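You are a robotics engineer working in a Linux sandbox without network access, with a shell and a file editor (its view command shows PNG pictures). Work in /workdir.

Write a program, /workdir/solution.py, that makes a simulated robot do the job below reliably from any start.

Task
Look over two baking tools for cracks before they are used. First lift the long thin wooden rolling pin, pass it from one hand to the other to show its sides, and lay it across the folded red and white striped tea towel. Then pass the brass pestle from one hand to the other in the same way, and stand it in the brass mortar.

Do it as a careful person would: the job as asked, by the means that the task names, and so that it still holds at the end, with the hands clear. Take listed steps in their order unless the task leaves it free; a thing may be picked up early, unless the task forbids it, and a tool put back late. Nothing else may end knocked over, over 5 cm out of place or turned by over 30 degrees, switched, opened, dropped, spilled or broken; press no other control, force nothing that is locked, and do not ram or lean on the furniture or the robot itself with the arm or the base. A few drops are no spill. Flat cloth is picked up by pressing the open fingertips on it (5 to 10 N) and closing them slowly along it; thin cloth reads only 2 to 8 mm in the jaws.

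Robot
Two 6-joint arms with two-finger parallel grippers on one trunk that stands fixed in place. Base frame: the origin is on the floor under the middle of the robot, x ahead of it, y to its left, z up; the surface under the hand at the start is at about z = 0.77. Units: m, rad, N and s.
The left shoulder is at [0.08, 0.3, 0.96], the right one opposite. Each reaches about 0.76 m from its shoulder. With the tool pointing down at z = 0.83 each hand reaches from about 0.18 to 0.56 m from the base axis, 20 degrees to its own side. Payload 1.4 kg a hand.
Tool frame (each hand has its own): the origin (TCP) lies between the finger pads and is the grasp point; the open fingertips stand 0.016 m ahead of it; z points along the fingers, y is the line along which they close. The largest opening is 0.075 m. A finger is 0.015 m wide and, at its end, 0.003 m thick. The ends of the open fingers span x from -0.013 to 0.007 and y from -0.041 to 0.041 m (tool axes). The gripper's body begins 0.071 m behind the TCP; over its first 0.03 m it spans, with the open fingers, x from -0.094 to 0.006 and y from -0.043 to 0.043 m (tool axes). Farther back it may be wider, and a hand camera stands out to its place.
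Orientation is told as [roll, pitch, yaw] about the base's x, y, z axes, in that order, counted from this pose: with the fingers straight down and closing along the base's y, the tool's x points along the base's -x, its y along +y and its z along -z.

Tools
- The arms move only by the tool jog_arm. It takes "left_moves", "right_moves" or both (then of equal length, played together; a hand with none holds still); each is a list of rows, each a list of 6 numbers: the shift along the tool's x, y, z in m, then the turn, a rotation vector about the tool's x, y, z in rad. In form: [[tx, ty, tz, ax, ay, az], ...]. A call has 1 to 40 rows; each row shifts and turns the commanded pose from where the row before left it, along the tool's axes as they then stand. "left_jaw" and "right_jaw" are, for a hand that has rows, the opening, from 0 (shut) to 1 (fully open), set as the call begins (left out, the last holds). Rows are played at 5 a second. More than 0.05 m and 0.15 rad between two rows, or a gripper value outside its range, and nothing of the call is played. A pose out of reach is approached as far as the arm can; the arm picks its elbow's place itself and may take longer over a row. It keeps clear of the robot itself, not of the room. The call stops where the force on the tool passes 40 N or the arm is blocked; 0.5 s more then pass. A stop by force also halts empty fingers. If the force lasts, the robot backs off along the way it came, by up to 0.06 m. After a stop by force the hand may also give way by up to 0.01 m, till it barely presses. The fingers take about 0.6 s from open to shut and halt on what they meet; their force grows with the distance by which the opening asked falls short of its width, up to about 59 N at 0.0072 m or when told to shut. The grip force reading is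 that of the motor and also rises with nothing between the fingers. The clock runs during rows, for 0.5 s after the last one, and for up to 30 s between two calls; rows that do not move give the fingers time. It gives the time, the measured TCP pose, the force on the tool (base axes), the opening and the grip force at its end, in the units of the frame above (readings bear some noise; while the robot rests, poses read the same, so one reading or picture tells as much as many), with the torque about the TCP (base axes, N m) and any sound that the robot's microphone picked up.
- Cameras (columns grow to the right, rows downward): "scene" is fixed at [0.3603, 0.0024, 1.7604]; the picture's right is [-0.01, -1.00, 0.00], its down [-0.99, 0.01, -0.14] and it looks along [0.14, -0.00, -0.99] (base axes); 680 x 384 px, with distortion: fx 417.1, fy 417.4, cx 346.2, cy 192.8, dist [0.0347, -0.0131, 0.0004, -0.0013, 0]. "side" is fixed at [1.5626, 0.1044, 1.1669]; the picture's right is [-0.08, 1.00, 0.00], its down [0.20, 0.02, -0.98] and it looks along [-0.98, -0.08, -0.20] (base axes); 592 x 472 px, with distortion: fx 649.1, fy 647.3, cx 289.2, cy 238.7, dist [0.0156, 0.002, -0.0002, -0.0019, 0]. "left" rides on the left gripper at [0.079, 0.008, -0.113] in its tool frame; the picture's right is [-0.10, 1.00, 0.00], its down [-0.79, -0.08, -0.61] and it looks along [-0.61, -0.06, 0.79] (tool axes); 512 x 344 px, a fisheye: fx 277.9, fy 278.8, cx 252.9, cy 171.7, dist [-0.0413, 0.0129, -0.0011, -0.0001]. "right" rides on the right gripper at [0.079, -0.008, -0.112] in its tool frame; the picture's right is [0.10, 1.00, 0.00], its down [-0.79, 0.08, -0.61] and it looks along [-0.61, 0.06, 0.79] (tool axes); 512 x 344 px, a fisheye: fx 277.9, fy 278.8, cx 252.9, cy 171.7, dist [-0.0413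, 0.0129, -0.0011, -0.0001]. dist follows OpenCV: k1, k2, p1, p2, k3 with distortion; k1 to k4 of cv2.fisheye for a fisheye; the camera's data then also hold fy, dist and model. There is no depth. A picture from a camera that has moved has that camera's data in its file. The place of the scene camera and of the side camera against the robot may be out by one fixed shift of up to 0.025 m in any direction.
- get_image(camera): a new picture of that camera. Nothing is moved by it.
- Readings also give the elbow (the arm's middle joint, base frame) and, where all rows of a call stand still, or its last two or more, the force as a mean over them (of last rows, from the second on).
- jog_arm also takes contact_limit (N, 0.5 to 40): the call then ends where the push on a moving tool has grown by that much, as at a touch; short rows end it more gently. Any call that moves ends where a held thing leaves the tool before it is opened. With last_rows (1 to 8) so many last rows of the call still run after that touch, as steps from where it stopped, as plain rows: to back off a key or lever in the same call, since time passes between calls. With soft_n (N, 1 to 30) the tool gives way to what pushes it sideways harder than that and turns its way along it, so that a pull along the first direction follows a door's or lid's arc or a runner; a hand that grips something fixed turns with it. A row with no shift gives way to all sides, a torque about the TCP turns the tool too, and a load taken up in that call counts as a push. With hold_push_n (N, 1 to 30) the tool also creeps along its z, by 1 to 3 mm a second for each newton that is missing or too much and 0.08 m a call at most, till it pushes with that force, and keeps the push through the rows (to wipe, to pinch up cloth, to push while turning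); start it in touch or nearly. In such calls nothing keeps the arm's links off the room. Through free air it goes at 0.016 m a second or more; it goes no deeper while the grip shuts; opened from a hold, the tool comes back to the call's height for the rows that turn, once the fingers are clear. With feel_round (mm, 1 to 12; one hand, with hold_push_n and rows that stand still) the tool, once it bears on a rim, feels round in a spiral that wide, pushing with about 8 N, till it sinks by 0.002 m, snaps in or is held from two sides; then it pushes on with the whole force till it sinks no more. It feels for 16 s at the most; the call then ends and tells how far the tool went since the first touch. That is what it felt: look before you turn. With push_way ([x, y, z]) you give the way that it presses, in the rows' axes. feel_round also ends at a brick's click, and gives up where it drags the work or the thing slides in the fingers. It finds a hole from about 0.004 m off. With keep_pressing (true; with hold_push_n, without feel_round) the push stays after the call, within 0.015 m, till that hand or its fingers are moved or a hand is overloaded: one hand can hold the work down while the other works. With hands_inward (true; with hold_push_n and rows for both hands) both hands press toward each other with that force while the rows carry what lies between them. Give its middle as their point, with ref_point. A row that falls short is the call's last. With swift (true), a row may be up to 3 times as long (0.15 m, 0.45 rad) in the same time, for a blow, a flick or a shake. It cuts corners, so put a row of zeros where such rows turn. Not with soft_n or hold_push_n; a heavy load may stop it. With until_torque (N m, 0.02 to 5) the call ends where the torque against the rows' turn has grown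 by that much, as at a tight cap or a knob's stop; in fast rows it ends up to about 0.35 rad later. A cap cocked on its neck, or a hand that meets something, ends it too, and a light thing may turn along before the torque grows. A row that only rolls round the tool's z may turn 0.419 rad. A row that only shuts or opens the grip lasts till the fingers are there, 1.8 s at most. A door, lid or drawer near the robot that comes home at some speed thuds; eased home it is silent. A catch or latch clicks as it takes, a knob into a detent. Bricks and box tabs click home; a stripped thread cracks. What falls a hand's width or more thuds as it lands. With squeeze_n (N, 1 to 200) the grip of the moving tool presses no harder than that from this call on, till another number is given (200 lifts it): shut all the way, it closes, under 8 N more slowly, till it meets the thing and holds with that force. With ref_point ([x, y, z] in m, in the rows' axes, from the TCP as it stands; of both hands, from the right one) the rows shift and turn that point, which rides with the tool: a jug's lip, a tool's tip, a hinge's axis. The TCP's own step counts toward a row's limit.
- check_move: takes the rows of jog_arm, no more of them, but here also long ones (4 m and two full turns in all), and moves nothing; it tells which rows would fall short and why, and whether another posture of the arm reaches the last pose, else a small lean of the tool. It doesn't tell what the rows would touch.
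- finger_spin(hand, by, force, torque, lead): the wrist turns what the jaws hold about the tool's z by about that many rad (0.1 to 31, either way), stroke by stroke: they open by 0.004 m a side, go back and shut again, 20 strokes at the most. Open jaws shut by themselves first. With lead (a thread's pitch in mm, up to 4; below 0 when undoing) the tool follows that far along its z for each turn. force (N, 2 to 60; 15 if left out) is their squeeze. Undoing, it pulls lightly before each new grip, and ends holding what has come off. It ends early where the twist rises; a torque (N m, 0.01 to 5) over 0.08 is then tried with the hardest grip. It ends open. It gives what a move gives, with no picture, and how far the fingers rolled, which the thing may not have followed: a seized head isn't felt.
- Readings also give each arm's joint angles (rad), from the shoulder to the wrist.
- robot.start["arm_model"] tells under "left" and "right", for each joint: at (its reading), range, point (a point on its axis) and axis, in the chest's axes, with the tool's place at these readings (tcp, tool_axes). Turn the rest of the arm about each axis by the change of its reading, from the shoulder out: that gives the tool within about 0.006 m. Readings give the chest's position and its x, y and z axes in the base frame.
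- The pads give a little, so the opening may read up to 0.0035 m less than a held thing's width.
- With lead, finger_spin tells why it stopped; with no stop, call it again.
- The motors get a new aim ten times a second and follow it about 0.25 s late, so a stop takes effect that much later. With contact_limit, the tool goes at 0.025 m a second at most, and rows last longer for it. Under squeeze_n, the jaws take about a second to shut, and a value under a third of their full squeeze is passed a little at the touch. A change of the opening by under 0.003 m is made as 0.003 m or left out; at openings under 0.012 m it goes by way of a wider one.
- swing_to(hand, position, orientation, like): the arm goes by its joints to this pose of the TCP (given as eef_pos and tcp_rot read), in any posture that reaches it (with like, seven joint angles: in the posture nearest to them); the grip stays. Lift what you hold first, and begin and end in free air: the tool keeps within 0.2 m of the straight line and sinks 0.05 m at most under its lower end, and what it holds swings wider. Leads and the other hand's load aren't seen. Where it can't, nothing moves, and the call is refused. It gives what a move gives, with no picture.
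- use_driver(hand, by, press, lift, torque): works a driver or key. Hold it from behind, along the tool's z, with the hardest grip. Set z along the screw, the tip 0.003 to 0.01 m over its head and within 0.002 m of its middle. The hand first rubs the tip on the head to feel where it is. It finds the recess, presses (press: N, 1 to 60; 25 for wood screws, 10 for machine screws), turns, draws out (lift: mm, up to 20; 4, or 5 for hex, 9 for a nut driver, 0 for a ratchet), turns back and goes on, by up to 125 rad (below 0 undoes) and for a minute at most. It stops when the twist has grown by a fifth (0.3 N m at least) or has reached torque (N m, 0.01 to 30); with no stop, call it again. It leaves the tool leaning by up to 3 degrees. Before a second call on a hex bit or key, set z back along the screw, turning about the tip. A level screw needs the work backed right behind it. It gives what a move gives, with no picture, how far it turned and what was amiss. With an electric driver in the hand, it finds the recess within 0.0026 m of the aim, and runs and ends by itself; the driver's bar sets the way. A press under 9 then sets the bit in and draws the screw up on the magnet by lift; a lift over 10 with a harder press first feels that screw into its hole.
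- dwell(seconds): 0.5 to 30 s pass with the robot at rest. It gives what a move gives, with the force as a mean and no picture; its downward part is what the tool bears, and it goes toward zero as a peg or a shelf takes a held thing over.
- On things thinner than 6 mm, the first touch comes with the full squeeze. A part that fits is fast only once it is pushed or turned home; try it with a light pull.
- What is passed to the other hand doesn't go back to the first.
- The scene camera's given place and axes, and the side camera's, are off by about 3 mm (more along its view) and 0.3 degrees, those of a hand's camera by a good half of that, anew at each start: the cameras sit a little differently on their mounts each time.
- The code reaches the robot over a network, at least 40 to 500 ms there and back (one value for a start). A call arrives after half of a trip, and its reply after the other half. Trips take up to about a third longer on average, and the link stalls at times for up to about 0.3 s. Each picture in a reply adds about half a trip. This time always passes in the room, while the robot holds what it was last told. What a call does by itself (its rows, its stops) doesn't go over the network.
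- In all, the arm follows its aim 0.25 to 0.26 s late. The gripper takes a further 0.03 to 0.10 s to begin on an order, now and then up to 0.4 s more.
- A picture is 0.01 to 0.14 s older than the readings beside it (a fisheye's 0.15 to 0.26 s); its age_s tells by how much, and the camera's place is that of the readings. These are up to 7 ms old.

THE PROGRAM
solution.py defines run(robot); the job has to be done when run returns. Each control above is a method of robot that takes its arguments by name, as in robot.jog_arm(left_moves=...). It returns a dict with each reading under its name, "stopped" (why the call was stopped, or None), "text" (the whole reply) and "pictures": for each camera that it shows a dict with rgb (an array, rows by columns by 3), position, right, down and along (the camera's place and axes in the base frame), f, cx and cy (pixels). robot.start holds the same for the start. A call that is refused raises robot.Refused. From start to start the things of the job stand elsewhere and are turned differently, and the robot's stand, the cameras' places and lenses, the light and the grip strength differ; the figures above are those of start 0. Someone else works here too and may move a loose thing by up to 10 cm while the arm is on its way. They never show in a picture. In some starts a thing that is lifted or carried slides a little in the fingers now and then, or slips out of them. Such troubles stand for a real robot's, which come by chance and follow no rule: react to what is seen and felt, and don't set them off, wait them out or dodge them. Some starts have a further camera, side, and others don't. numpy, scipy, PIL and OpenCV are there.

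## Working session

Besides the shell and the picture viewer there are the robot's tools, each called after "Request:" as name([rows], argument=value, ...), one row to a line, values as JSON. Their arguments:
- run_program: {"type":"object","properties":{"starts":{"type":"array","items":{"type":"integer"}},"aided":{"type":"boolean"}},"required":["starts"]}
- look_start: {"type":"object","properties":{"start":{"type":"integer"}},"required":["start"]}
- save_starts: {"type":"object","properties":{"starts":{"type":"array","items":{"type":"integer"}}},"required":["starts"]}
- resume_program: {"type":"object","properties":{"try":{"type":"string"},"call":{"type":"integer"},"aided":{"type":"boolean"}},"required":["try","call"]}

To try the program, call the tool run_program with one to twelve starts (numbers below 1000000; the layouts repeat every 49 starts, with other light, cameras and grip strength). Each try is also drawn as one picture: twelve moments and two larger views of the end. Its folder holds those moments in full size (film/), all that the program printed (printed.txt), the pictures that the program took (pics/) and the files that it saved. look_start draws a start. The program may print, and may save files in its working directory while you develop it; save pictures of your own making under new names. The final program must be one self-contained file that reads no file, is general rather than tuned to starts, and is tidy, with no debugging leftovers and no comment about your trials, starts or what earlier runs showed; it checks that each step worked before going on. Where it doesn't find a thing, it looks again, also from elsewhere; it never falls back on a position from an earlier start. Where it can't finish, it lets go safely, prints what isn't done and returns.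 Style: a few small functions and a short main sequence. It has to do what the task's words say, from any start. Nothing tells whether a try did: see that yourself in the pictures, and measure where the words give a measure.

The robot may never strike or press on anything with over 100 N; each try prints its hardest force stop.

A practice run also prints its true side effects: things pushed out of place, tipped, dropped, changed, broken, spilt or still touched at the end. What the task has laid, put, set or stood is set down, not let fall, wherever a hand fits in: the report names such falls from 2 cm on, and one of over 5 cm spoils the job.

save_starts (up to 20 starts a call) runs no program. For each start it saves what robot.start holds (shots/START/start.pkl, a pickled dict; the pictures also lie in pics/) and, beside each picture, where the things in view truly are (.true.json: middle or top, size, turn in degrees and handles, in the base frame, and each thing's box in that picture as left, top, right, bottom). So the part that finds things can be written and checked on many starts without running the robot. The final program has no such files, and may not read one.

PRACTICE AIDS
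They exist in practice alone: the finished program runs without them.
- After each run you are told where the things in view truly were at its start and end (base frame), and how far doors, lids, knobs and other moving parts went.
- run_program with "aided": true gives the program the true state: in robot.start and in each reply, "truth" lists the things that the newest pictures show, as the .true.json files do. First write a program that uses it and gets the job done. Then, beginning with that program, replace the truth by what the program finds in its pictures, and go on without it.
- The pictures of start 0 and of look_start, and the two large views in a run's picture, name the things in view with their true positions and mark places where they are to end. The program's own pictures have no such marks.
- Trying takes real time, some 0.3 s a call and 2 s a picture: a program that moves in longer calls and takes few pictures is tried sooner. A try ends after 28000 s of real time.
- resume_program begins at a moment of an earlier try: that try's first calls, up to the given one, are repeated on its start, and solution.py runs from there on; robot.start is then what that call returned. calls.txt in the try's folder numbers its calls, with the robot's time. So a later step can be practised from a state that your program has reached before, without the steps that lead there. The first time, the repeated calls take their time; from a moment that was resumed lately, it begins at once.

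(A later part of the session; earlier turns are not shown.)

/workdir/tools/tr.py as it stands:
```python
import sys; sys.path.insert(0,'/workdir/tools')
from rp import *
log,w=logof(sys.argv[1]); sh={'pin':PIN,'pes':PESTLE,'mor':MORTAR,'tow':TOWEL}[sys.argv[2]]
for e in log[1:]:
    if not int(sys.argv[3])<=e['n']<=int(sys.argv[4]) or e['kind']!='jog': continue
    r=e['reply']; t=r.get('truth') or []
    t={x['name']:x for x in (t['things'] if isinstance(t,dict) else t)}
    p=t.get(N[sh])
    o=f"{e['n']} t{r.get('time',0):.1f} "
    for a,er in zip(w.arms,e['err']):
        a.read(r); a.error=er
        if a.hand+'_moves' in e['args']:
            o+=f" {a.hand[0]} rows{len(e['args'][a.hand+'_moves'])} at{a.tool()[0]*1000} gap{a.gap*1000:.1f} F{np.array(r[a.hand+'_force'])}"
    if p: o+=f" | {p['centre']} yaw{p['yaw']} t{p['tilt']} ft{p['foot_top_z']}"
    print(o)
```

```bash
cd /workdir; export OMP_NUM_THREADS=1; python tools/tr.py 016_start1261 mor 0 115 | cut -c1-200 | awk 'NR%1==0' | head -130; grep -v "plan_route\|register" runs/016_start1261/dev.txt | cut -c1-220 | sed -n 1,60p
```

```text
1 t3.3  l rows9 at[404.2 304.1 957.8] gap74.9 F[ 4.3 -0.3 -0.2] | [0.536, 0.21, 0.808] yaw135.0 t0 ft[0.77, 0.847]
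2 t6.5  l rows12 at[308.5 407.9 974.3] gap74.9 F[ 2.4 -0.9  2.4] | [0.536, 0.21, 0.808] yaw135.0 t0 ft[0.77, 0.847]
3 t9.4  r rows9 at[ 409.3 -294.1  952.4] gap74.9 F[-0.5  0.9 -2.4] | [0.536, 0.21, 0.808] yaw135.0 t0 ft[0.77, 0.847]
4 t12.6  r rows12 at[ 314.9 -389.4  968.4] gap74.9 F[ 2.6 -0.5  2.1] | [0.536, 0.21, 0.808] yaw135.0 t0 ft[0.77, 0.847]
8 t24.6  l rows18 at[431.9 -49.  880.2] gap50.0 F[-3.8  3.9  0. ] | [0.536, 0.21, 0.808] yaw135.0 t0 ft[0.77, 0.847]
11 t33.0  l rows18 at[307.2 411.3 972. ] gap74.9 F[ 3.3 -0.1  0.6] | [0.536, 0.21, 0.808] yaw135.0 t0 ft[0.77, 0.847]
12 t34.8  r rows5 at[ 314.8 -389.4  969.7] gap74.9 F[-2.1  1.1 -2.4] | [0.536, 0.21, 0.808] yaw135.0 t0 ft[0.77, 0.847]
16 t47.3  l rows20 at[469.5 -79.3 880.7] gap50.0 F[-4.8  5.3 -0.8] | [0.536, 0.21, 0.808] yaw135.0 t0 ft[0.77, 0.847]
19 t53.1  l rows5 at[467.9 -80.1 879.7] gap50.0 F[-4.8  5.9 -1.2] | [0.536, 0.21, 0.808] yaw135.0 t0 ft[0.77, 0.847]
20 t55.7  l rows9 at[482.2 -94.5 794.4] gap50.0 F[-6.   6.   0.9] | [0.536, 0.21, 0.808] yaw135.0 t0 ft[0.77, 0.847]
21 t57.4  l rows5 at[483.3 -94.3 790.2] gap50.0 F[-6.1  5.6  0.9] | [0.536, 0.21, 0.808] yaw135.0 t0 ft[0.77, 0.847]
22 t59.6  l rows5 at[483.6 -94.6 789.7] gap20.9 F[ 4.  -4.9  2.9] | [0.536, 0.21, 0.808] yaw135.0 t0 ft[0.77, 0.847]
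23 t63.3  l rows13 at[463.6 -76.8 895. ] gap20.9 F[-0.2  1.1 -3.3] | [0.536, 0.21, 0.808] yaw135.0 t0 ft[0.77, 0.847]
24 t69.9  l rows23 at[538.5  -6.4 908.5] gap20.9 F[ 2.5 -1.3 -1.3] | [0.536, 0.21, 0.808] yaw135.0 t0 ft[0.77, 0.847]
25 t73.4  r rows13 at[ 470.9 -158.8  884.1] gap50.0 F[-6.   1.5  1.1] | [0.536, 0.21, 0.808] yaw135.0 t0 ft[0.77, 0.847]
29 t80.1  r rows6 at[ 467.3 -154.2  871.7] gap50.0 F[ 4.4 -1.3 -0.9] | [0.536, 0.21, 0.808] yaw135.0 t0 ft[0.77, 0.847]
30 t81.9  r rows5 at[ 468.3 -154.1  880.4] gap50.0 F[ 4.3 -0.9 -0.3] | [0.536, 0.21, 0.808] yaw135.0 t0 ft[0.77, 0.847]
31 t85.1  r rows12 at[464.  -97.7 852.1] gap50.0 F[ 4.  -1.8 -0.7] | [0.536, 0.21, 0.808] yaw135.0 t0 ft[0.77, 0.847]
32 t86.8  r rows5 at[466. -96. 856.] gap50.0 F[ 2.7 -1.6 -1.9] | [0.536, 0.21, 0.808] yaw135.0 t0 ft[0.77, 0.847]
33 t88.8  r rows5 at[465.6 -95.8 855.9] gap21.2 F[ 4.9 -1.5  0.5] | [0.536, 0.21, 0.808] yaw135.0 t0 ft[0.77, 0.847]
34 t90.8  l rows5 at[542.6  -8.7 915.4] gap50.0 F[ 3.7 -4.2  0.3] | [0.536, 0.21, 0.808] yaw135.0 t0 ft[0.77, 0.847]
35 t93.7  l rows9 at[521.9   9.2 990.3] gap50.0 F[ 0.  -0.1 -1.8] | [0.536, 0.21, 0.808] yaw135.0 t0 ft[0.77, 0.847]
36 t98.5  l rows20 at[307.4 410.7 971.9] gap74.9 F[ 1.9 -1.1  0.5] | [0.536, 0.21, 0.808] yaw135.0 t0 ft[0.77, 0.847]
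37 t105.2  r rows18 at[558.7 -81.3 896.1] gap21.2 F[-7.7 -0.3  0.2] | [0.614, 0.226, 0.808] yaw100.0 t0 ft[0.77, 0.847]
38 t108.7  l rows13 at[449.2 127.3 977.2] gap74.9 F[-2.9  1.4 -0.6] | [0.614, 0.226, 0.808] yaw100.0 t0 ft[0.77, 0.847]
42 t116.0  l rows13 at[306.3 409.8 970.9] gap74.9 F[2.8 0.7 1.7] | [0.614, 0.226, 0.808] yaw100.0 t0 ft[0.77, 0.847]
46 t126.3  r rows21 at[582.1 -59.4 882.3] gap20.9 F[-1.8 -0.7  1.6] | [0.614, 0.226, 0.808] yaw100.0 t0 ft[0.77, 0.847]
47 t129.7  l rows13 at[536.9 188.7 967.8] gap74.9 F[-4.3  1.8 -1.2] | [0.614, 0.226, 0.808] yaw100.0 t0 ft[0.77, 0.847]
51 t136.6  r rows7 at[589.9 -58.1 882.8] gap20.9 F[-5.7 -1.8 -0.8] | [0.614, 0.226, 0.808] yaw100.0 t0 ft[0.77, 0.847]
52 t138.3  r rows5 at[589.3 -59.5 880.5] gap20.9 F[-2.8 -1.8  0.1] | [0.614, 0.226, 0.808] yaw100.0 t0 ft[0.77, 0.847]
53 t141.4  r rows12 at[614.3 -29.6 810.6] gap20.9 F[-5.6 -3.2  0.7] | [0.614, 0.226, 0.808] yaw100.0 t0 ft[0.77, 0.847]
54 t143.2  r rows5 at[613.4 -28.6 802.9] gap20.9 F[-4.4 -2.1  0.7] | [0.614, 0.226, 0.808] yaw100.0 t0 ft[0.77, 0.847]
55 t144.9  r rows5 at[610.  -31.8 799.1] gap20.9 F[1.2 0.5 1.5] | [0.614, 0.226, 0.808] yaw100.0 t0 ft[0.77, 0.847]
56 t146.7  r rows5 at[605.1 -33.9 792.4] gap21.2 F[ 4.5  1.9 -2.4] | [0.614, 0.226, 0.808] yaw100.0 t0 ft[0.77, 0.847]
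57 t149.0  r rows8 at[605.9 -33.5 792.5] gap21.2 F[5.5 2.7 1.9] | [0.614, 0.226, 0.808] yaw100.0 t0 ft[0.77, 0.847]
60 t152.4  r rows5 at[605.9 -33.5 791.6] gap50.0 F[-3.1 -2.2  1.7] | [0.614, 0.226, 0.808] yaw100.0 t0 ft[0.77, 0.847]
61 t155.4  r rows10 at[594.  -50.3 875.7] gap50.0 F[ 1.   0.5 -1.5] | [0.614, 0.226, 0.808] yaw100.0 t0 ft[0.77, 0.847]
62 t158.8  l rows13 at[304.4 411.8 971.4] gap74.9 F[2.9 0.8 1.4] | [0.614, 0.226, 0.808] yaw100.0 t0 ft[0.77, 0.847]
63 t163.0  r rows17 at[ 312.1 -390.3  969.7] gap74.9 F[ 2.9 -1.8  1.5] | [0.614, 0.226, 0.808] yaw100.0 t0 ft[0.77, 0.847]
67 t178.0  r rows21 at[363.  163.9 878.6] gap50.0 F[-0.5 -1.8  0.4] | [0.614, 0.226, 0.808] yaw100.0 t0 ft[0.77, 0.847]
70 t183.0  l rows5 at[306.1 411.6 971.8] gap74.9 F[-0.4  1.3  0.2] | [0.614, 0.226, 0.808] yaw100.0 t0 ft[0.77, 0.847]
71 t187.9  r rows21 at[ 311.2 -387.6  964.7] gap74.9 F[ 3.  -1.1  1.8] | [0.614, 0.226, 0.808] yaw100.0 t0 ft[0.77, 0.847]
75 t201.6  r rows20 at[417.7 119.7 878. ] gap50.0 F[-4.2 -4.9 -1. ] | [0.614, 0.226, 0.808] yaw100.0 t0 ft[0.77, 0.847]
78 t206.7  r rows6 at[420.3 118.9 880.8] gap50.0 F[-4.  -5.7 -1.2] | [0.614, 0.226, 0.808] yaw100.0 t0 ft[0.77, 0.847]
79 t209.3  r rows9 at[433.8 133.8 793.6] gap50.0 F[-2.5 -4.2  1.9] | [0.614, 0.226, 0.808] yaw100.0 t0 ft[0.77, 0.847]
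80 t211.0  r rows5 at[434.9 135.3 790.4] gap50.0 F[-1.1 -0.3  1.8] | [0.614, 0.226, 0.808] yaw100.0 t0 ft[0.77, 0.847]
81 t212.8  r rows5 at[434.5 134.5 789. ] gap50.0 F[1.4 3.3 2.4] | [0.614, 0.226, 0.808] yaw100.0 t0 ft[0.77, 0.847]
82 t214.5  r rows5 at[434.4 134.6 789. ] gap50.0 F[1.8 2.4 2.4] | [0.614, 0.226, 0.808] yaw100.0 t0 ft[0.77, 0.847]
83 t216.7  r rows5 at[436.9 130.4 788.8] gap18.0 F[-1.2 -0.9  1.9] | [0.614, 0.226, 0.808] yaw100.0 t0 ft[0.77, 0.847]
84 t220.8  r rows15 at[422.3 118.8 897. ] gap18.0 F[ 0.4  0.5 -4.6] | [0.614, 0.226, 0.808] yaw100.0 t0 ft[0.77, 0.847]
85 t225.4  r rows12 at[354.8 189.3 909. ] gap18.0 F[ 3.   2.8 -2.8] | [0.614, 0.226, 0.808] yaw100.0 t0 ft[0.77, 0.847]
86 t229.5  l rows17 at[382.2 275.  927.6] gap50.0 F[-2.3 -1.7  0.2] | [0.614, 0.226, 0.808] yaw100.0 t0 ft[0.77, 0.847]
90 t236.0  l rows7 at[379.7 261.3 917.3] gap50.0 F[ 2.2  3.6 -0.5] | [0.614, 0.226, 0.808] yaw100.0 t0 ft[0.77, 0.847]
91 t239.4  l rows13 at[396.5 206.8 895.1] gap50.0 F[2.2 1.7 0.3] | [0.614, 0.226, 0.808] yaw100.0 t0 ft[0.77, 0.847]
92 t241.1  l rows5 at[396.2 206.9 895.3] gap50.0 F[ 2.1  1.2 -2.2] | [0.614, 0.226, 0.808] yaw100.0 t0 ft[0.77, 0.847]
93 t242.9  l rows5 at[397.2 207.  897.8] gap50.0 F[-1.2  0.4 -1.3] | [0.614, 0.226, 0.808] yaw100.0 t0 ft[0.77, 0.847]
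94 t245.1  l rows5 at[397.4 206.9 897.4] gap18.7 F[ 0.1  1.7 -0.3] | [0.614, 0.226, 0.808] yaw100.0 t0 ft[0.77, 0.847]
95 t247.0  r rows5 at[355.9 192.5 915.9] gap50.0 F[ 0.8  1.2 -2.9] | [0.614, 0.226, 0.808] yaw100.0 t0 ft[0.77, 0.847]
96 t250.1  r rows10 at[360.2 148.3 980.5] gap50.0 F[ 0.5  0.4 -2.6] | [0.614, 0.226, 0.808] yaw100.0 t0 ft[0.77, 0.847]
97 t254.9  r rows20 at[ 310.5 -387.6  965.2] gap74.9 F[ 2.8 -1.6  0.5] | [0.614, 0.226, 0.808] yaw100.0 t0 ft[0.77, 0.847]
98 t263.4  l rows30 at[617.1 236.2 993.7] gap18.7 F[-0.6 -0.2 -0.7] | [0.614, 0.226, 0.808] yaw100.0 t0 ft[0.77, 0.847]
99 t267.8  r rows18 at[ 531.    38.6 1007.3] gap74.9 F[-6.4 -4.5 -3.3] | [0.614, 0.226, 0.808] yaw100.0 t0 ft[0.77, 0.847]
103 t273.0  l rows6 at[620.7 239.1 997.9] gap18.7 F[-4.   1.3 -2.8] | [0.614, 0.226, 0.808] yaw100.0 t0 ft[0.77, 0.847]
104 t276.0  l rows11 at[631.5 236.2 911.4] gap18.7 F[-3.5  0.8 -1.4] | [0.614, 0.226, 0.808] yaw100.0 t0 ft[0.77, 0.847]
105 t277.7  l rows5 at[632.1 236.1 909. ] gap18.7 F[-1.8  0.9  0.3] | [0.614, 0.226, 0.808] yaw100.0 t0 ft[0.77, 0.847]
106 t281.7  l rows16 at[630.1 236.8 898.2] gap18.7 F[-0.9 -0.5  2.8] | [0.614, 0.226, 0.808] yaw100.0 t0 ft[0.77, 0.847]
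109 t286.2  l rows5 at[630.4 237.9 899.3] gap49.7 F[ 0.1 -0.2  0.3] | [0.614, 0.226, 0.808] yaw100.0 t0 ft[0.77, 0.847]
110 t289.2  l rows10 at[551.6 247.7 940. ] gap49.7 F[ 3.4 -1.4 -2. ] | [0.614, 0.226, 0.808] yaw100.0 t0 ft[0.77, 0.847]
111 t294.2  l rows21 at[309.5 411.3 974.6] gap74.9 F[ 2.1 -1.5 -1.6] | [0.614, 0.226, 0.808] yaw100.0 t0 ft[0.77, 0.847]
112 t298.6  r rows18 at[ 306.8 -386.5  966.1] gap74.9 F[ 3.6 -0.9  1.9] | [0.614, 0.226, 0.808] yaw100.0 t0 ft[0.77, 0.847]
[  1   3.3] slide left miss[-0.1 -1.  -0.3][-0.1  0.2 -0.3] F[ 4.3 -0.3 -0.2]
[  3   9.4] slide right miss[-1.  -0.7 -1.2][ 0.   0.1 -0.1] F[-0.5  0.9 -2.4]
[  7  12.6] fit pes m0.11
[  7  12.6] find mor[548 217 808] err[0.  0.  0.2] tilt0 | tea[703  57 778]h50 s0.0 err[-5.2 -3.4  0.5] tilt0 | rol[487 -98 781]h135 s-0.0 err[ 1.4  0.9 -0.1] tilt0 | pes[446 142 784]h38 s-0.0 err[ 2.   0.2 -0.3] tilt91
[  7  12.6] FAKE rolling pin [-43.4  35.7   0. ]
[  7  12.6] plan_take left 4.0
[  7  12.6] plan_goal right 17.0 st120 ln30.5 w-1 off[0. 0. 0.]
[  7  12.6] plan_take right 3.8
[  7  12.6] plan_goal left 18.6 st124 ln27.5 w-1 off[ 0.  0. -0.]
[  7  12.6] plan_take left 4.0
[ 10  24.6] fit rol m0.81
[ 10  24.6] find rol[486 -97 781]h135 s0.0 err[0.6 1.9 0.1] tilt0
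[ 10  24.6] Trouble: the rolling pin is no longer where it was
[ 15  34.8] fit pes m0.14
[ 15  34.8] find mor[548 217 808] err[ 0.4  0.2 -0.2] tilt0 | tea[703  57 778]h50 s0.0 err[-5.2 -3.4  0.5] tilt0 | rol[486 -97 781]h135 s-0.0 err[0.5 1.9 0.1] tilt0 | pes[446 142 784]h38 s-0.1 err[ 2.2  0.4 -0.4] tilt91
[ 15  34.8] plan_take left 4.2
[ 15  34.8] plan_goal right 17.2 st120 ln29.4 w-1 off[-0.  0.  0.]
[ 15  34.8] plan_take right 4.1
[ 15  34.8] plan_goal left 18.4 st126 ln28.2 w-1 off[0. 0. 0.]
[ 15  34.8] plan_take left 4.2
[ 18  47.3] fit rol m0.71
[ 18  47.3] fit rol m0.71
[ 18  47.3] find rol[486 -97 781]h135 s-0.0 err[0.5 2.  0.1] tilt0
[ 18  47.3] check_place 0.1 rol[486 -97 781]h135 s-0.0 err[0.5 2.  0.1] tilt0
[ 18  47.3] plan_take left 3.2
[ 19  53.1] slide left miss[ 0.7 -0.2  2.9][-0.4  0.1 -0.1] F[-4.8  5.9 -1.2]
[ 21  57.4] slide left miss[ 1.4 -1.2  1.2][-0.6 -0.3  0. ] F[-6.1  5.6  0.9]
[ 22  59.6] clasp left gap20.9 st4 ln23.7 w-1 off[3.2 0.  7.3] rol[486 -97 782]h135 s-0.0 err[0.6 2.1 0.7] tilt0
[ 23  63.3] slide left miss[-0.4  0.8 -1.6][ 0.2  0.1 -0.2] F[-0.2  1.1 -3.3]
[ 23  63.3] plan_goal right 17.2 st120 ln29.4 w-1 off[-0.  0.  0.]
[ 28  73.4] find mor[549 217 807] err[ 1.1  0.2 -1. ] tilt0
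[ 28  73.4] fit rol m1.41
[ 28  73.4] fit rol m1.41
[ 28  73.4] check_grip left gap20.9 st-7 ln23.9 w1 off[3.6 1.2 8.2] rol[540 -13 899]h-131 s-20.6 err[ 1.9 -0.3  0.2] tilt29
[ 30  81.9] slide right miss[-0.9 -0.3  1.5][ 0.2  0.5 -0. ] F[ 4.3 -0.9 -0.3]
[ 32  86.8] slide right miss[-0.5  1.2 -1. ][ 0.1 -0.   0. ] F[ 2.7 -1.6 -1.9]
[ 33  88.8] clasp right gap21.2 st120 ln29.5 w-1 off[-1.   0.  -1.7] rol[540 -12 899]h-131 s-20.6 err[ 1.5  0.6 -0.8] tilt30
[ 35  93.7] slide left miss[-0.6 -1.  -0.2][0.  0.  0.1] F[ 0.  -0.1 -1.8]
[ 36  98.5] FAKE tea towel [-65.3 -43.9   0. ]
[ 36  98.5] plan_goal right 14.1 st120 ln29.5 w-1 off[-1.   0.  -1.7]
[ 41 108.7] fit rol m1.12
[ 41 108.7] fit rol m1.13
[ 41 108.7] check_grip right gap21.2 st124 ln40.7 w-1 off[-3.6 -0.7 -4.1] rol[597  38 882]h-109 s7.7 err[ 2.4  2.7 -0.3] tilt76
[ 41 108.7] find tea[693  50 778]h50 s0.0 err[-15.2 -10.9   0.5] tilt0
[ 41 108.7] Trouble: the tea towel is no longer where it was
[ 45 116.0] find tea[693  50 778]h50 s0.0 err[-15.2 -10.9   0.5] tilt0
[ 45 116.0] fit rol m0.84
[ 45 116.0] fit rol m0.84
[ 45 116.0] check_grip right gap21.2 st124 ln40.8 w-1 off[-3.6 -0.9 -4.1] rol[597  37 881]h-109 s8.0 err[ 2.8  1.9 -0.9] tilt77
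[ 45 116.0] plan_goal right 15.2 st124 ln40.8 w-1 off[-3.6 -0.9 -4.1]
[ 50 129.7] fit rol m-1.00
[ 50 129.7] fit rol m0.92
[ 50 129.7] check_grip right gap20.9 st115 ln61.1 w-1 off[-5.1 -1.6 -2.8] rol[667  11 850]h-138 s18.8 err[-1.  -2.8  2.1] tilt79
[ 50 129.7] find tea[693  50 778]h50 s0.0 err[-15.2 -10.9   0.5] tilt0
[ 50 129.7] check_place 0.0 tea[693  50 778]h50 s0.0 err[-15.2 -10.9   0.5] tilt0
[ 50 129.7] plan_goal right 15.0 st117 ln40.8 w-1 off[-3.7 -1.7 -4.1]
[ 52 138.3] slide right miss[3.3 1.3 4.6][ 0.6 -0.8  0.1] F[-2.8 -1.8  0.1]
[ 56 146.7] slide right miss[-1.9 -0.3 -5.2][-0.2  0.3 -0. ] F[ 4.5  1.9 -2.4]
[ 57 149.0] touch_down miss[-1.1  0.1 -0.1] F[5.5 2.7 1.9] right gap21.2 st117 ln40.8 w-1 off[-3.7 -1.7 -4.1] rol[691  46 798]h-136 s0.1 err[-6.6  5.4  0.7] tilt77
[ 59 149.0] find tea[693  50 778]h50 s0.0 err[-15.2 -10.9   0.5] tilt0
```

```bash
cd /workdir; cat src/d_plan.py
```

```text
# ---------------------------------------------------------------- planning

TRUNK = [([0.08, 0, 0.868], [0.12, 0.42, 0.028]), ([0, 0, 1.2], [0.06, 0.06, 0.5])]
OPENING, BLOCKED, ARM_BALLS = 0.05, 1000.0, 10
MARGINS = np.array([0.3, 0.3, 0.12, 0.3, 0.3, 0.3])
FINGERTIPS = np.array([[x, y * (OPENING / 2 + 0.003), 0.017, 0] for x in (-0.008, 0.007) for y in (-1, 1)])


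class Table:
    """The things of the job where they rest, and maps of the table top and the clutter on it."""

    def __init__(self):
        self.poses = {}
        self.clutter, self.edge = np.full((2, *GRID.shape[:2]), -0.01)

    def chart(self, views, lattice):
        """Whatever is not bare cloth, a known thing or beyond the table's edge counts as clutter."""
        def signed(mask):
            return (distance_transform_edt(mask) - distance_transform_edt(~mask)) * CELL

        free = bare_cloth(views, lattice)
        hull = cv2.convexHull(cv2.findNonZero(morph(free, cv2.MORPH_OPEN, 0.04 / CELL).astype(np.uint8)))
        self.edge = signed(cv2.fillConvexPoly(np.zeros(free.shape, np.uint8), hull, 1) > 0)
        for view in views:
            free |= (self.edge < 0.025) & (view.from_above(view.yellow > 0.1 if view.fisheye else view.light < 9, TABLE) > 0.5)
        points = vector(GRID[..., 0], GRID[..., 1], TABLE)
        for shape, pose in self.poses.items():
            for z in (0.0, shape.height, 2 * pose[0][2] - 2 * TABLE):
                free |= self.distance(shape, points + (views[0].place - points) * z / (views[0].place[2] - TABLE)) < 0.022
        self.clutter = signed(morph(free, cv2.MORPH_CLOSE, 0.015 / CELL) > 0) - 0.008

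    def without(self, shape):
        rest = copy(self)
        rest.poses = {other: pose for other, pose in self.poses.items() if other is not shape}
        return rest

    @staticmethod
    def at(chart, points):
        cell = ((points[..., :2] - GRID[0, 0]) / CELL).round().astype(int).clip(0, np.array(chart.shape) - 1)
        return chart[cell[..., 0], cell[..., 1]]

    def distance(self, shape, points, wall=1.0):
        middle, axis = self.poses[shape]
        along, across, third = np.moveaxis((points - middle) @ frame(axis, UP + 1e-3 * AHEAD), -1, 0)
        if shape is TOWEL:
            return outside(abs(along) - shape.s[-1], abs(across) - shape.r[0], abs(third) - shape.height)
        radial = np.hypot(across, third) - np.interp(along, shape.s, shape.r)
        return outside(np.maximum(radial, -radial - wall), abs(along) - shape.s[-1])

    def room(self, balls):
        """The gap between each ball and the table, whatever is on it and the robot's trunk.
        Clutter is only roughly known, so it never quite bars the way."""
        points = balls[..., :3]
        clutter = outside(self.at(self.clutter, points), points[..., 2] - CLUTTER_TOP)
        gaps = [points[..., 2] - TABLE, np.maximum(clutter, balls[..., 3] - 0.004)]
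        gaps += [outside(*np.moveaxis(abs(points - middle) - half, -1, 0)) for middle, half in TRUNK]
        gaps += [self.distance(shape, points, 0.007 if shape is MORTAR else 1.0) for shape in self.poses]
        return np.minimum.reduce(gaps) - balls[..., 3]

    def hazard(self, points):
        """How bad a place it is to hold something over: near the edge, or near other things."""
        below = points * [1, 1, 0] + TABLE * UP
        gaps = [self.at(self.clutter, below)] + [self.distance(shape, below) for shape in self.poses if shape is not TOWEL]
        return 5 * ramp(self.at(self.edge, below), 0.15, 0.0) + sum(3 * ramp(gap, 0.12, 0.0) ** 2 for gap in gaps)


def strain(table, arm, joints, gap, load=None, partner=None):
    """What it costs to stand so near the joints' ends, the things around and the partner's balls."""
    slack = np.minimum(joints - LIMITS[0], LIMITS[1] - joints)
    cost, fits = np.full(slack.shape[:-1], np.inf), (slack > 0).all(-1)
    balls = arm.balls(joints[fits], gap)
    room, links = np.full(balls.shape[:-1], np.inf), balls.shape[1] - 2 * len(FINGER)
    if load:
        grip = [np.broadcast_to(part, fits.shape + (3,))[fits] for part in load[1]]
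        rod = rod_balls(load[0], carried(grip, arm.tool(joints[fits])))
        room = np.concatenate([room, apart(rod, balls[:, :links])], 1)
        balls = np.concatenate([balls, rod], 1)
    if partner is not None:
        berth = 0.03 * (np.arange(balls.shape[1]) < ARM_BALLS)
        room = np.minimum(room, apart(balls, partner if partner.ndim == 2 else partner[fits]) - berth)
    room = np.minimum(room, table.room(balls))
    cost[fits] = ((np.maximum(1 - room / 0.04, 0) ** 3).sum(1) + 12 * ramp(room[:, :links].min(1), 0.025, -0.005) ** 2
                  + 2 * ramp(room.min(1), 0.0, -0.005) ** 2 + BLOCKED * (room.min(1) < -0.005)
                  + 8 * (ramp(slack[fits], MARGINS, 0) ** 3).sum(1))
    return cost


def cheapest(trial, bounds, count=2500, rounds=5):
    """Evolve parameters within their bounds to the least cost. trial(*parameters) gives the costs
    and further arrays; those of the best are returned."""
    random, (low, high) = np.random.default_rng(0), np.array(bounds, float).T
    x = np.vstack([(low + high) / 2, random.uniform(low, high, (3 * count, len(low)))])
    for size in 0.12 * 0.55 ** np.arange(rounds):
        elite = x[np.argsort(trial(*x.T)[0])[:max(count // 80, 5)]]
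        young = random.choice(elite, count // 3) + random.normal(size=(count // 3, len(low))) * size * (high - low)
        x = np.vstack([elite, young.clip(low, high)])
    results = trial(*x.T)
    return [result[np.argmin(results[0])] for result in results]


def travel_cost(arm, joints):
    return 0.4 * np.nan_to_num(length(joints - arm.joints))


def plan_way(table, arm, joints, gap, load, distance):
    """The joints at the far end of the freest straight way out from `joints`."""
    place, axes = arm.tool(joints)

    def trial(*direction):
        way = unit(vector(*direction))
        path = arm.reach(place + way[:, None] * np.linspace(0, distance, 9)[1:, None], axes)
        cost = strain(table, arm, path, gap, load, arm.other.body())
        return np.minimum(cost, 100 + cost / 100).mean(1) + 4 * (way @ axes[:, 1]) ** 2 - way @ (UP - axes[:, 2]), path[:, -1]

    cost, end = cheapest(trial, [(-1, 1)] * 3, 150, 4)
    if not np.isfinite(cost):
        raise NoWay(f"the {arm.hand} hand has no straight way there")
    return end


def plan_route(table, arm, goal):
    """A joint path to the goal, bent where it has to be, and with room for the load to sag."""
    t = np.linspace(0, 1, 26)[:, None]

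    def trial(*bends):
        first, second = vector(*bends[:6])[:, None], vector(*bends[6:])[:, None]
        path = arm.joints + t * (goal - arm.joints) + np.sin(np.pi * t) * first + np.sin(2 * np.pi * t) * second
        cost = strain(table, arm, path[:, 1:-1], arm.gap, arm.load, arm.other.body()).sum(1)
        if arm.load:
            sagging = rod_balls(arm.load[0], carried(arm.load[1], arm.tool(path[:, 1:-1]))) - [0, 0, 0.05, 0]
            cost += ramp(table.room(sagging).min(2), 0.02, -0.02).sum(1)
        return cost + 6 * (length(first) + 2 * length(second))[:, 0], cost, path

    _, cost, path = trial(*np.zeros((12, 1)))
    if cost[0] < 4:
        return path[0]
    _, cost, path = cheapest(trial, [(-0.6, 0.6)] * 6 + [(-0.2, 0.2)] * 6, 100)
    if cost > BLOCKED:
        raise NoWay(f"the {arm.hand} arm has no free way")
    return path


def plan_take(table, arm, shape, stations, leans, ways):
    """Cost and joints of the best grasp on a lying rod, with the fingertips down beside it."""
    pose = table.poses[shape]

    def trial(station, lean, way, tilt):
        toward = tilt[:, None] * np.cross(UP, pose[1]) - UP
        place, axes = holding(grip_at(station, lean, way), pose, toward)
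        depth = (placed(FINGERTIPS, place, axes)[..., 2].min(1) - pose[0][2] + shape.height) / axes[:, 2, 2]
        joints = arm.reach(place - depth[:, None] * axes[..., 2], axes)
        return (strain(table, arm, joints, OPENING) + travel_cost(arm, joints) + (tilt / 0.08) ** 2 + ((lean - np.mean(leans)) / 0.4) ** 2
                + ((station - np.mean(stations)) / np.ptp(stations) * 12) ** 2), joints

    return cheapest(trial, [stations, leans, ways, (-0.3, 0.3)])


def plan_put(table, arm, shape, rest, bounds, grip=None):
    """Cost, joints and grip to set a rod down. rest(*parameters) gives its pose, the way to point
    the fingers and a cost; without a grip, the best one is sought too."""
    def trial(station, lean, way, *parameters):
        held = grip or grip_at(station, lean, way)
        pose, toward, cost = rest(*parameters)
        joints = arm.reach(*holding(held, pose, toward))
        cost = cost + strain(table, arm, joints, OPENING, (shape, held)) + travel_cost(arm, joints)
        if grip is None:
            cost = cost + ((station - np.mean(stations)) / np.ptp(stations) * 3) ** 2 + ((lean - np.mean(leans)) / 0.4) ** 2
        return cost, joints, *np.broadcast_arrays(*held, joints[:, :3])[:2]

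    stations, leans, ways = PUTTING_GRIPS[shape]
    cost, joints, *held = cheapest(trial, [stations, leans, ways] + bounds)
    return cost, joints, held


def lying_at(table, arm, shape, centre, play, steepest=0.0):
    """Ways to lay a rod down within `play` of `centre`, well away from the other things; the
    pestle with its head to the arm, as it has to lie to be taken for standing up. If it cannot
    be held level, one end may be set down first."""
    def rest(x, y, heading, tilt, steep):
        rise = steepest * (ramp(steep, 0.5, 1) - ramp(-steep, 0.5, 1))
        axis = np.sqrt(1 - rise ** 2)[:, None] * level(heading) + rise[:, None] * UP
        middle = centre + vector(x, y, shape.height + abs(rise) * shape.s[-1])
        cost = (6 * (x * x + y * y) / play ** 2 + (tilt / 0.15) ** 2 + 200 * abs(rise)
                + 50 * ramp(table.at(table.edge, middle), 0.07, 0.0))
        if shape is PESTLE:
            cost = cost - 5 * (axis * unit(middle - arm.root)).sum(1)
        for other in {MORTAR, PESTLE} & set(table.poses) - {shape}:
            gap = table.distance(other, rod_balls(shape, (middle, axis))[..., :3]).min(1)
            cost = cost + 8 * ramp(gap, 0.14, 0.0) ** 2
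        return (middle, axis), tilt[:, None] * np.cross(UP, axis) - UP, cost

    return rest, [(-play, play), (-play, play), (-4, 4), (-0.5, 0.5), (-1, 1)]


def standing_in(table, arm):
    """Ways to stand the pestle in the mortar; off centre or leaning only where reach demands it."""
    floor = np.r_[table.poses[MORTAR][0][:2], MORTAR_FLOOR]
    inward = unit((arm.root - floor) * [1, 1, 0])

    def rest(offset, tilt, heading):
        axis = unit(UP + np.maximum(tilt, 0)[:, None] * inward)
        middle = floor + offset[:, None] * inward + PESTLE.s[-1] * axis
        return (middle, axis), level(heading), (offset / 0.006) ** 2 + 150 * np.maximum(tilt, 0)

    return rest, [(0, 0.012), (-0.4, 0.3), (-2, 2)]


def plan_goal(table, arm, shape, grip=None):
    if shape is PESTLE:
        return plan_put(table, arm, shape, *standing_in(table, arm), grip)
    return plan_put(table, arm, shape, *lying_at(table, arm, shape, np.r_[table.poses[TOWEL][0][:2], TOWEL_TOP], 0.025), grip)


def plan_meeting(table, giver, grip):
    """Joints of the giver and the taker at which the taker gets this grip, low over the table."""
    taker, (shape, given) = giver.other, giver.load

    def trial(x, y, z, heading, slope, giver_roll, taker_roll):
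        pose = vector(x, y, z), unit(level(heading) + np.tan(slope)[:, None] * UP)
        around = frame(pose[1], UP)
        tools = [holding(held, pose, apply(around, vector(0.0, np.sin(roll), np.cos(roll))))
                 for held, roll in ((given, giver_roll), (grip, taker_roll))]
        giving, taking = giver.reach(*tools[0]), taker.reach(*tools[1])
        waiting = taker.reach(tools[1][0] - 0.07 * tools[1][1][..., 2], tools[1][1])
        fits = np.all([((q > LIMITS[0]) & (q < LIMITS[1])).all(1) for q in (giving, taking, waiting)], 0)
        cost, mine = np.full(len(x), np.inf), giver.balls(giving[fits], OPENING)
        cost[fits] = (strain(table, giver, giving[fits], giver.gap, giver.load)
                      + strain(table, taker, taking[fits], OPENING, (shape, grip), mine)
                      + strain(table, taker, waiting[fits], OPENING, None, mine))
        cost += (travel_cost(giver, giving) + travel_cost(taker, taking) + ((z - 0.9) / 0.04) ** 2
                 + table.hazard(pose[0]) + 2 * np.cos(giver_roll - taker_roll) ** 4)
        return cost, giving, taking

    cost, giving, taking = cheapest(trial, [(0.35, 0.65), (-0.2, 0.2), (0.88, 1.05), (-4, 4), (-0.6, 1.2),
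                                            (-2.2, 2.2), (-2.2, 2.2)], 4000, 6)
    if cost > BLOCKED:
        raise NoWay(f"the hands cannot meet at the {shape.name}")
    return giving, taking


def plan_watch(table, arm, point, along):
    """Joints from which the hand camera sees a point between the fingers, best along a given line."""
    gaze = unit(UP - 0.5 * AHEAD)

    def trial(distance, heading, slope):
        look = unit(level(heading) - slope[:, None] * UP)
        axes = frame(look, -UP) @ frame(gaze, AHEAD).T
        joints = arm.reach(point - distance[:, None] * look - axes @ CAMERA, axes)
        return (3 * strain(table, arm, joints, JAWS, None, arm.other.body() + [0, 0, 0, 0.04]) + travel_cost(arm, joints)
                + ((distance - 0.38) / 0.05) ** 2 + ((slope - 0.55) / 0.3) ** 2 - 4 * abs(level(heading) @ along)), joints

    cost, joints = cheapest(trial, [(0.3, 0.6), (-2, 2), (0.3, 1.2)], 600)
    return joints if cost < BLOCKED else arm.joints


# Stations, leans and ways of the grips with which a rod is first lifted, and last set down.
LIFTING_GRIPS = {PIN: [(-0.17, 0.17), (-0.4, 0.8), (-1, 1)], PESTLE: [(-0.05, 0.018), (-0.2, 1.1), (-1, 1)]}
PUTTING_GRIPS = {PIN: [(0.085, 0.14), (-0.1, 0.55), (-1, 1)], PESTLE: [(0.028, 0.042), (-0.25, 0.15), (1, 1)]}
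```

```bash
cd /workdir; cat src/a_head.py src/b_kin.py
```

```text
"""Look over a rolling pin and a pestle: pass each from hand to hand, then lay the pin across
the tea towel and stand the pestle in the mortar.

All places are reckoned in the frame of the overhead camera. The dots of the tablecloth tie the
hand cameras, and through them the arms, to that frame. The pose of a thing is (middle, axis),
that of a tool (place, axes); a grip is the pose of a thing in the tool's frame.
"""
from copy import copy
from dataclasses import dataclass

import cv2
import numpy as np
from scipy.ndimage import binary_fill_holes, distance_transform_edt, median as labelled_median
from scipy.optimize import least_squares
from scipy.spatial import cKDTree
from scipy.spatial.transform import Rotation, Slerp

TABLE, CLUTTER_TOP = 0.77, 0.86
AHEAD, LEFT, UP = np.eye(3)


@dataclass(eq=False)
class Shape:
    """Half widths r at the stations s along a thing's axis, counted from its middle; the height
    of its middle when it rests, and the station of its centre of mass."""
    name: str
    colour: str
    s: list
    r: list
    height: float
    balance: float = 0.0
    weight: float = 0.0


PIN = Shape("rolling pin", "wood", [-0.21, 0.21], [0.011, 0.011], 0.011, weight=1.1)
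PESTLE = Shape("pestle", "brass", [-0.081, -0.075, -0.059, -0.033, 0.057, 0.074, 0.081],
               [0.008, 0.016, 0.0145, 0.0085, 0.01, 0.012, 0.005], 0.014, -0.013, 4.0)
MORTAR = Shape("mortar", "brass", [-0.0385, -0.022, 0.015, 0.0385], [0.042, 0.036, 0.04, 0.049], 0.0385)
TOWEL = Shape("tea towel", "red", [-0.08, 0.08], [0.08, 0.08], 0.0085)
PLACES = {PIN: TOWEL, PESTLE: MORTAR}
TOWEL_TOP, MORTAR_FLOOR = TABLE + 2 * TOWEL.height, TABLE + 0.017


class Trouble(Exception):
    """A step did not work out."""


class NoWay(Trouble):
    """A step cannot be planned as things are."""


# ---------------------------------------------------------------- geometry

def length(v):
    return np.sqrt(np.einsum("...i,...i->...", v, v))


def unit(v):
    return v / (length(v)[..., None] + 1e-12)


def vector(*parts):
    return np.stack(np.broadcast_arrays(*parts), -1)


def level(heading):
    return vector(np.cos(heading), np.sin(heading), 0.0)


def ramp(value, low, high):
    return np.clip((value - low) / (high - low), 0, 1)


def spin(turn):
    return Rotation.from_rotvec(turn).as_matrix()


def twist(R):
    return Rotation.from_matrix(R).as_rotvec()


def back(R):
    return np.swapaxes(R, -1, -2)


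def apply(R, v):
    return np.einsum("...ij,...j->...i", R, v)


def about(axis, angle):
    """Rotation matrices about a coordinate axis."""
    R, i, j = np.zeros(np.shape(angle) + (3, 3)), (axis + 1) % 3, (axis + 2) % 3
    R[..., axis, axis] = 1
    R[..., i, i] = R[..., j, j] = np.cos(angle)
    R[..., j, i], R[..., i, j] = np.sin(angle), -np.sin(angle)
    return R


def frame(axis, toward):
    across = unit(np.cross(axis, toward))
    return np.stack(np.broadcast_arrays(axis, across, np.cross(axis, across)), -1)


def grip_at(station, lean, way):
    """The grip at `station` of a rod, with the fingers leaning along it. The sign of `way` tells
    which of its ends lies on the camera's side."""
    axis = np.copysign(1, way)[..., None] * vector(-np.cos(lean), 0.0, np.sin(lean))
    return -station[..., None] * axis, axis


def holding(grip, pose, toward):
    """The tool that holds a thing at `pose`, its fingers pointing as near `toward` as can be."""
    axes = frame(pose[1], toward) @ back(frame(grip[1], UP))
    return pose[0] - apply(axes, grip[0]), axes


def carried(grip, tool):
    return tool[0] + apply(tool[1], grip[0]), apply(tool[1], grip[1])


def in_hand(pose, tool):
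    return apply(back(tool[1]), pose[0] - tool[0]), apply(back(tool[1]), pose[1])


def outside(*excess):
    """Signed distance to a box, from the excess over its size along each of its axes."""
    return np.sqrt(sum(np.maximum(e, 0) ** 2 for e in excess)) + np.minimum(np.maximum.reduce(excess), 0)


def apart(balls, others):
    """The gap between each ball (x, y, z, radius) and the nearest of the others."""
    a, b = balls[..., :3], others[..., :3]
    square = length(a)[..., None] ** 2 + length(b)[..., None, :] ** 2 - 2 * a @ back(b)
    return (np.sqrt(abs(square)) - others[..., None, :, 3]).min(-1) - balls[..., 3]


def placed(balls, place, axes):
    centres = place[..., None, :] + balls[:, :3] @ back(axes)
    return vector(*np.moveaxis(centres, -1, 0), balls[:, 3])


def rod_balls(shape, pose):
    stations = np.linspace(shape.s[0] + 0.009, shape.s[-1] - 0.009, int(shape.s[-1] / 0.009))
    centres = pose[0][..., None, :] + stations[:, None] * pose[1][..., None, :]
    return vector(*np.moveaxis(centres, -1, 0), np.interp(stations, shape.s, shape.r))


# ---------------------------------------------------------------- the arms

# The elbow is kept well short of straight, where the arm loses control of it.
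LIMITS = np.array([[-2.5, -1.535, 0.52, -1.535, -1.535, -2.059], [2.5, 2.059, 3.054, 1.535, 1.535, 2.059]])
JOINT_AXES = (2, 1, 1, 1, 0, 2)
LINKS = np.array([[20, 0, 0], [0, 0, 264], [-60, 0, 245], [0, 0, 74], [0, 0, 0], [44, 0, 166.4]]) / 1000
CAMERA, JAWS = np.array([0.079, 0, -0.113]), 0.075

# Balls (x, y, z, radius in mm) that cover a finger, with y counted from its pad, and the links.
FINGER = np.array([[0, 2, 10, 6], [-3, 5, -2, 9], [-17, 5, -8, 9], [-3, 9, -18, 11], [-30, 9, -22, 11],
                   [-5, 12, -38, 13], [-45, 12, -38, 13], [-7, 12, -60, 14], [-40, 12, -60, 14],
                   [-64, 12, -50, 13], [-85, 12, -64, 14]]) / 1000
COVER = {1: [[0, 0, z, 50] for z in (0, -66, -132, -198)],
         2: [[0, 0, z, 46] for z in (0, -61, -122, -184)],
         3: [[0, 0, 0, 42], [-60, 0, 0, 42]],
         5: [[x, y, -88, 22] for x in (-14, -46, -78) for y in (-24, 24)]
         + [[-44, 0, -125, 42], [15, 0, -124, 10], [45, 0, -124, 10], [85, 0, -120, 22]]}


class Arm:
    """An arm and what it holds. Its joints read with offsets and its root is shifted; this error
    is learnt from the hand camera."""

    def __init__(self, hand, reply):
        self.hand, self.side = hand, 1 if hand == "left" else -1
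        self.root = np.array([0.06, 0.3 * self.side, 0.96])
        self.error, self.fixes = np.zeros(9), []
        self.load = self.other = None
        self.read(reply)
        self.aim = self.joints

    def read(self, reply):
        q, sign = reply[self.hand + "_joint angles"], -self.side
        self.joints = np.array([sign * q[0], q[1], q[3], q[4], sign * (q[5] - np.pi / 2), sign * q[6]])
        self.gap = reply[self.hand + "_finger_gap"]

    def chain(self, joints, error):
        """The far end and the axes of each link."""
        place, axes, frames = self.root + error[6:], np.eye(3), []
        for axis, link, angle in zip(JOINT_AXES, LINKS, np.moveaxis(joints + error[:6], -1, 0)):
            axes = axes @ about(axis, angle)
            place = place + axes @ link
            frames.append((place, axes))
        return frames

    def tool(self, joints=None):
        return self.chain(self.joints if joints is None else joints, self.error)[-1]

    def as_read(self, joints):
        return self.chain(joints, np.zeros(9))[-1]

    def reach(self, place, axes):
        """Joint readings for tool poses; NaN where the arm is too short."""
        x, y, z = np.moveaxis(place - axes @ LINKS[5] - self.root - self.error[6:], -1, 0)
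        yaw = np.arctan2(y, x)
        hand = about(2, -yaw) @ axes
        pitch = np.arctan2(hand[..., 0, 2], hand[..., 2, 2]) % (2 * np.pi)
        out = np.hypot(x, y) - LINKS[0, 0] - LINKS[3, 2] * np.sin(pitch)
        up = z - LINKS[3, 2] * np.cos(pitch)
        upper, fore = length(LINKS[1:3])
        with np.errstate(invalid="ignore"):
            bend = np.arccos((out ** 2 + up ** 2 - upper ** 2 - fore ** 2) / (2 * upper * fore))
        shoulder = np.arctan2(out, up) - np.arctan2(fore * np.sin(bend), upper + fore * np.cos(bend))
        elbow = bend - np.arctan2(LINKS[2, 0], LINKS[2, 2])
        swivel, roll = -np.arcsin(hand[..., 1, 2].clip(-1, 1)), np.arctan2(hand[..., 1, 0], hand[..., 1, 1])
        return vector(yaw, shoulder, elbow, pitch - shoulder - elbow, swivel, roll) - self.error[:6]

    def balls(self, joints, gap):
        """Balls that cover the links and, last, the fingers."""
        frames, finger = self.chain(joints, self.error), FINGER + [0, gap / 2, 0, 0]
        parts = [placed(np.array(balls) / 1000, *frames[link]) for link, balls in COVER.items()]
        return np.concatenate(parts + [placed(finger * [1, sign, 1, 1], *frames[5]) for sign in (1, -1)], -2)

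    def body(self):
        """Balls that cover the arm and its load as they are now."""
        load = [rod_balls(self.load[0], carried(self.load[1], self.tool()))] if self.load else []
        return np.concatenate([self.balls(self.joints, self.gap)] + load)

    def learn(self, place, axes, covariance):
        """Take in a true pose of the tool at the present joints; the newest counts most."""
        self.fixes.append((self.joints, place, axes, covariance))
        joints, places, turns, covariances = map(np.array, zip(*self.fixes))
        doubt = np.r_[np.full(len(joints) - 1, 3.0), 1][:, None, None] * np.diag(np.repeat([0.001, 0.004], 3))
        weights = np.linalg.inv(np.linalg.cholesky(covariances + doubt ** 2))

        def misses(error):
            p, R = self.chain(joints, error)[-1]
            return np.r_[apply(weights, np.c_[p - places, twist(R @ back(turns))]).ravel(),
                         error / [0.03, 0.03, 0.03, 0.05, 0.05, 0.05, 0.02, 0.02, 0.012]]

        self.error = least_squares(misses, self.error, x_scale=0.01).x
```

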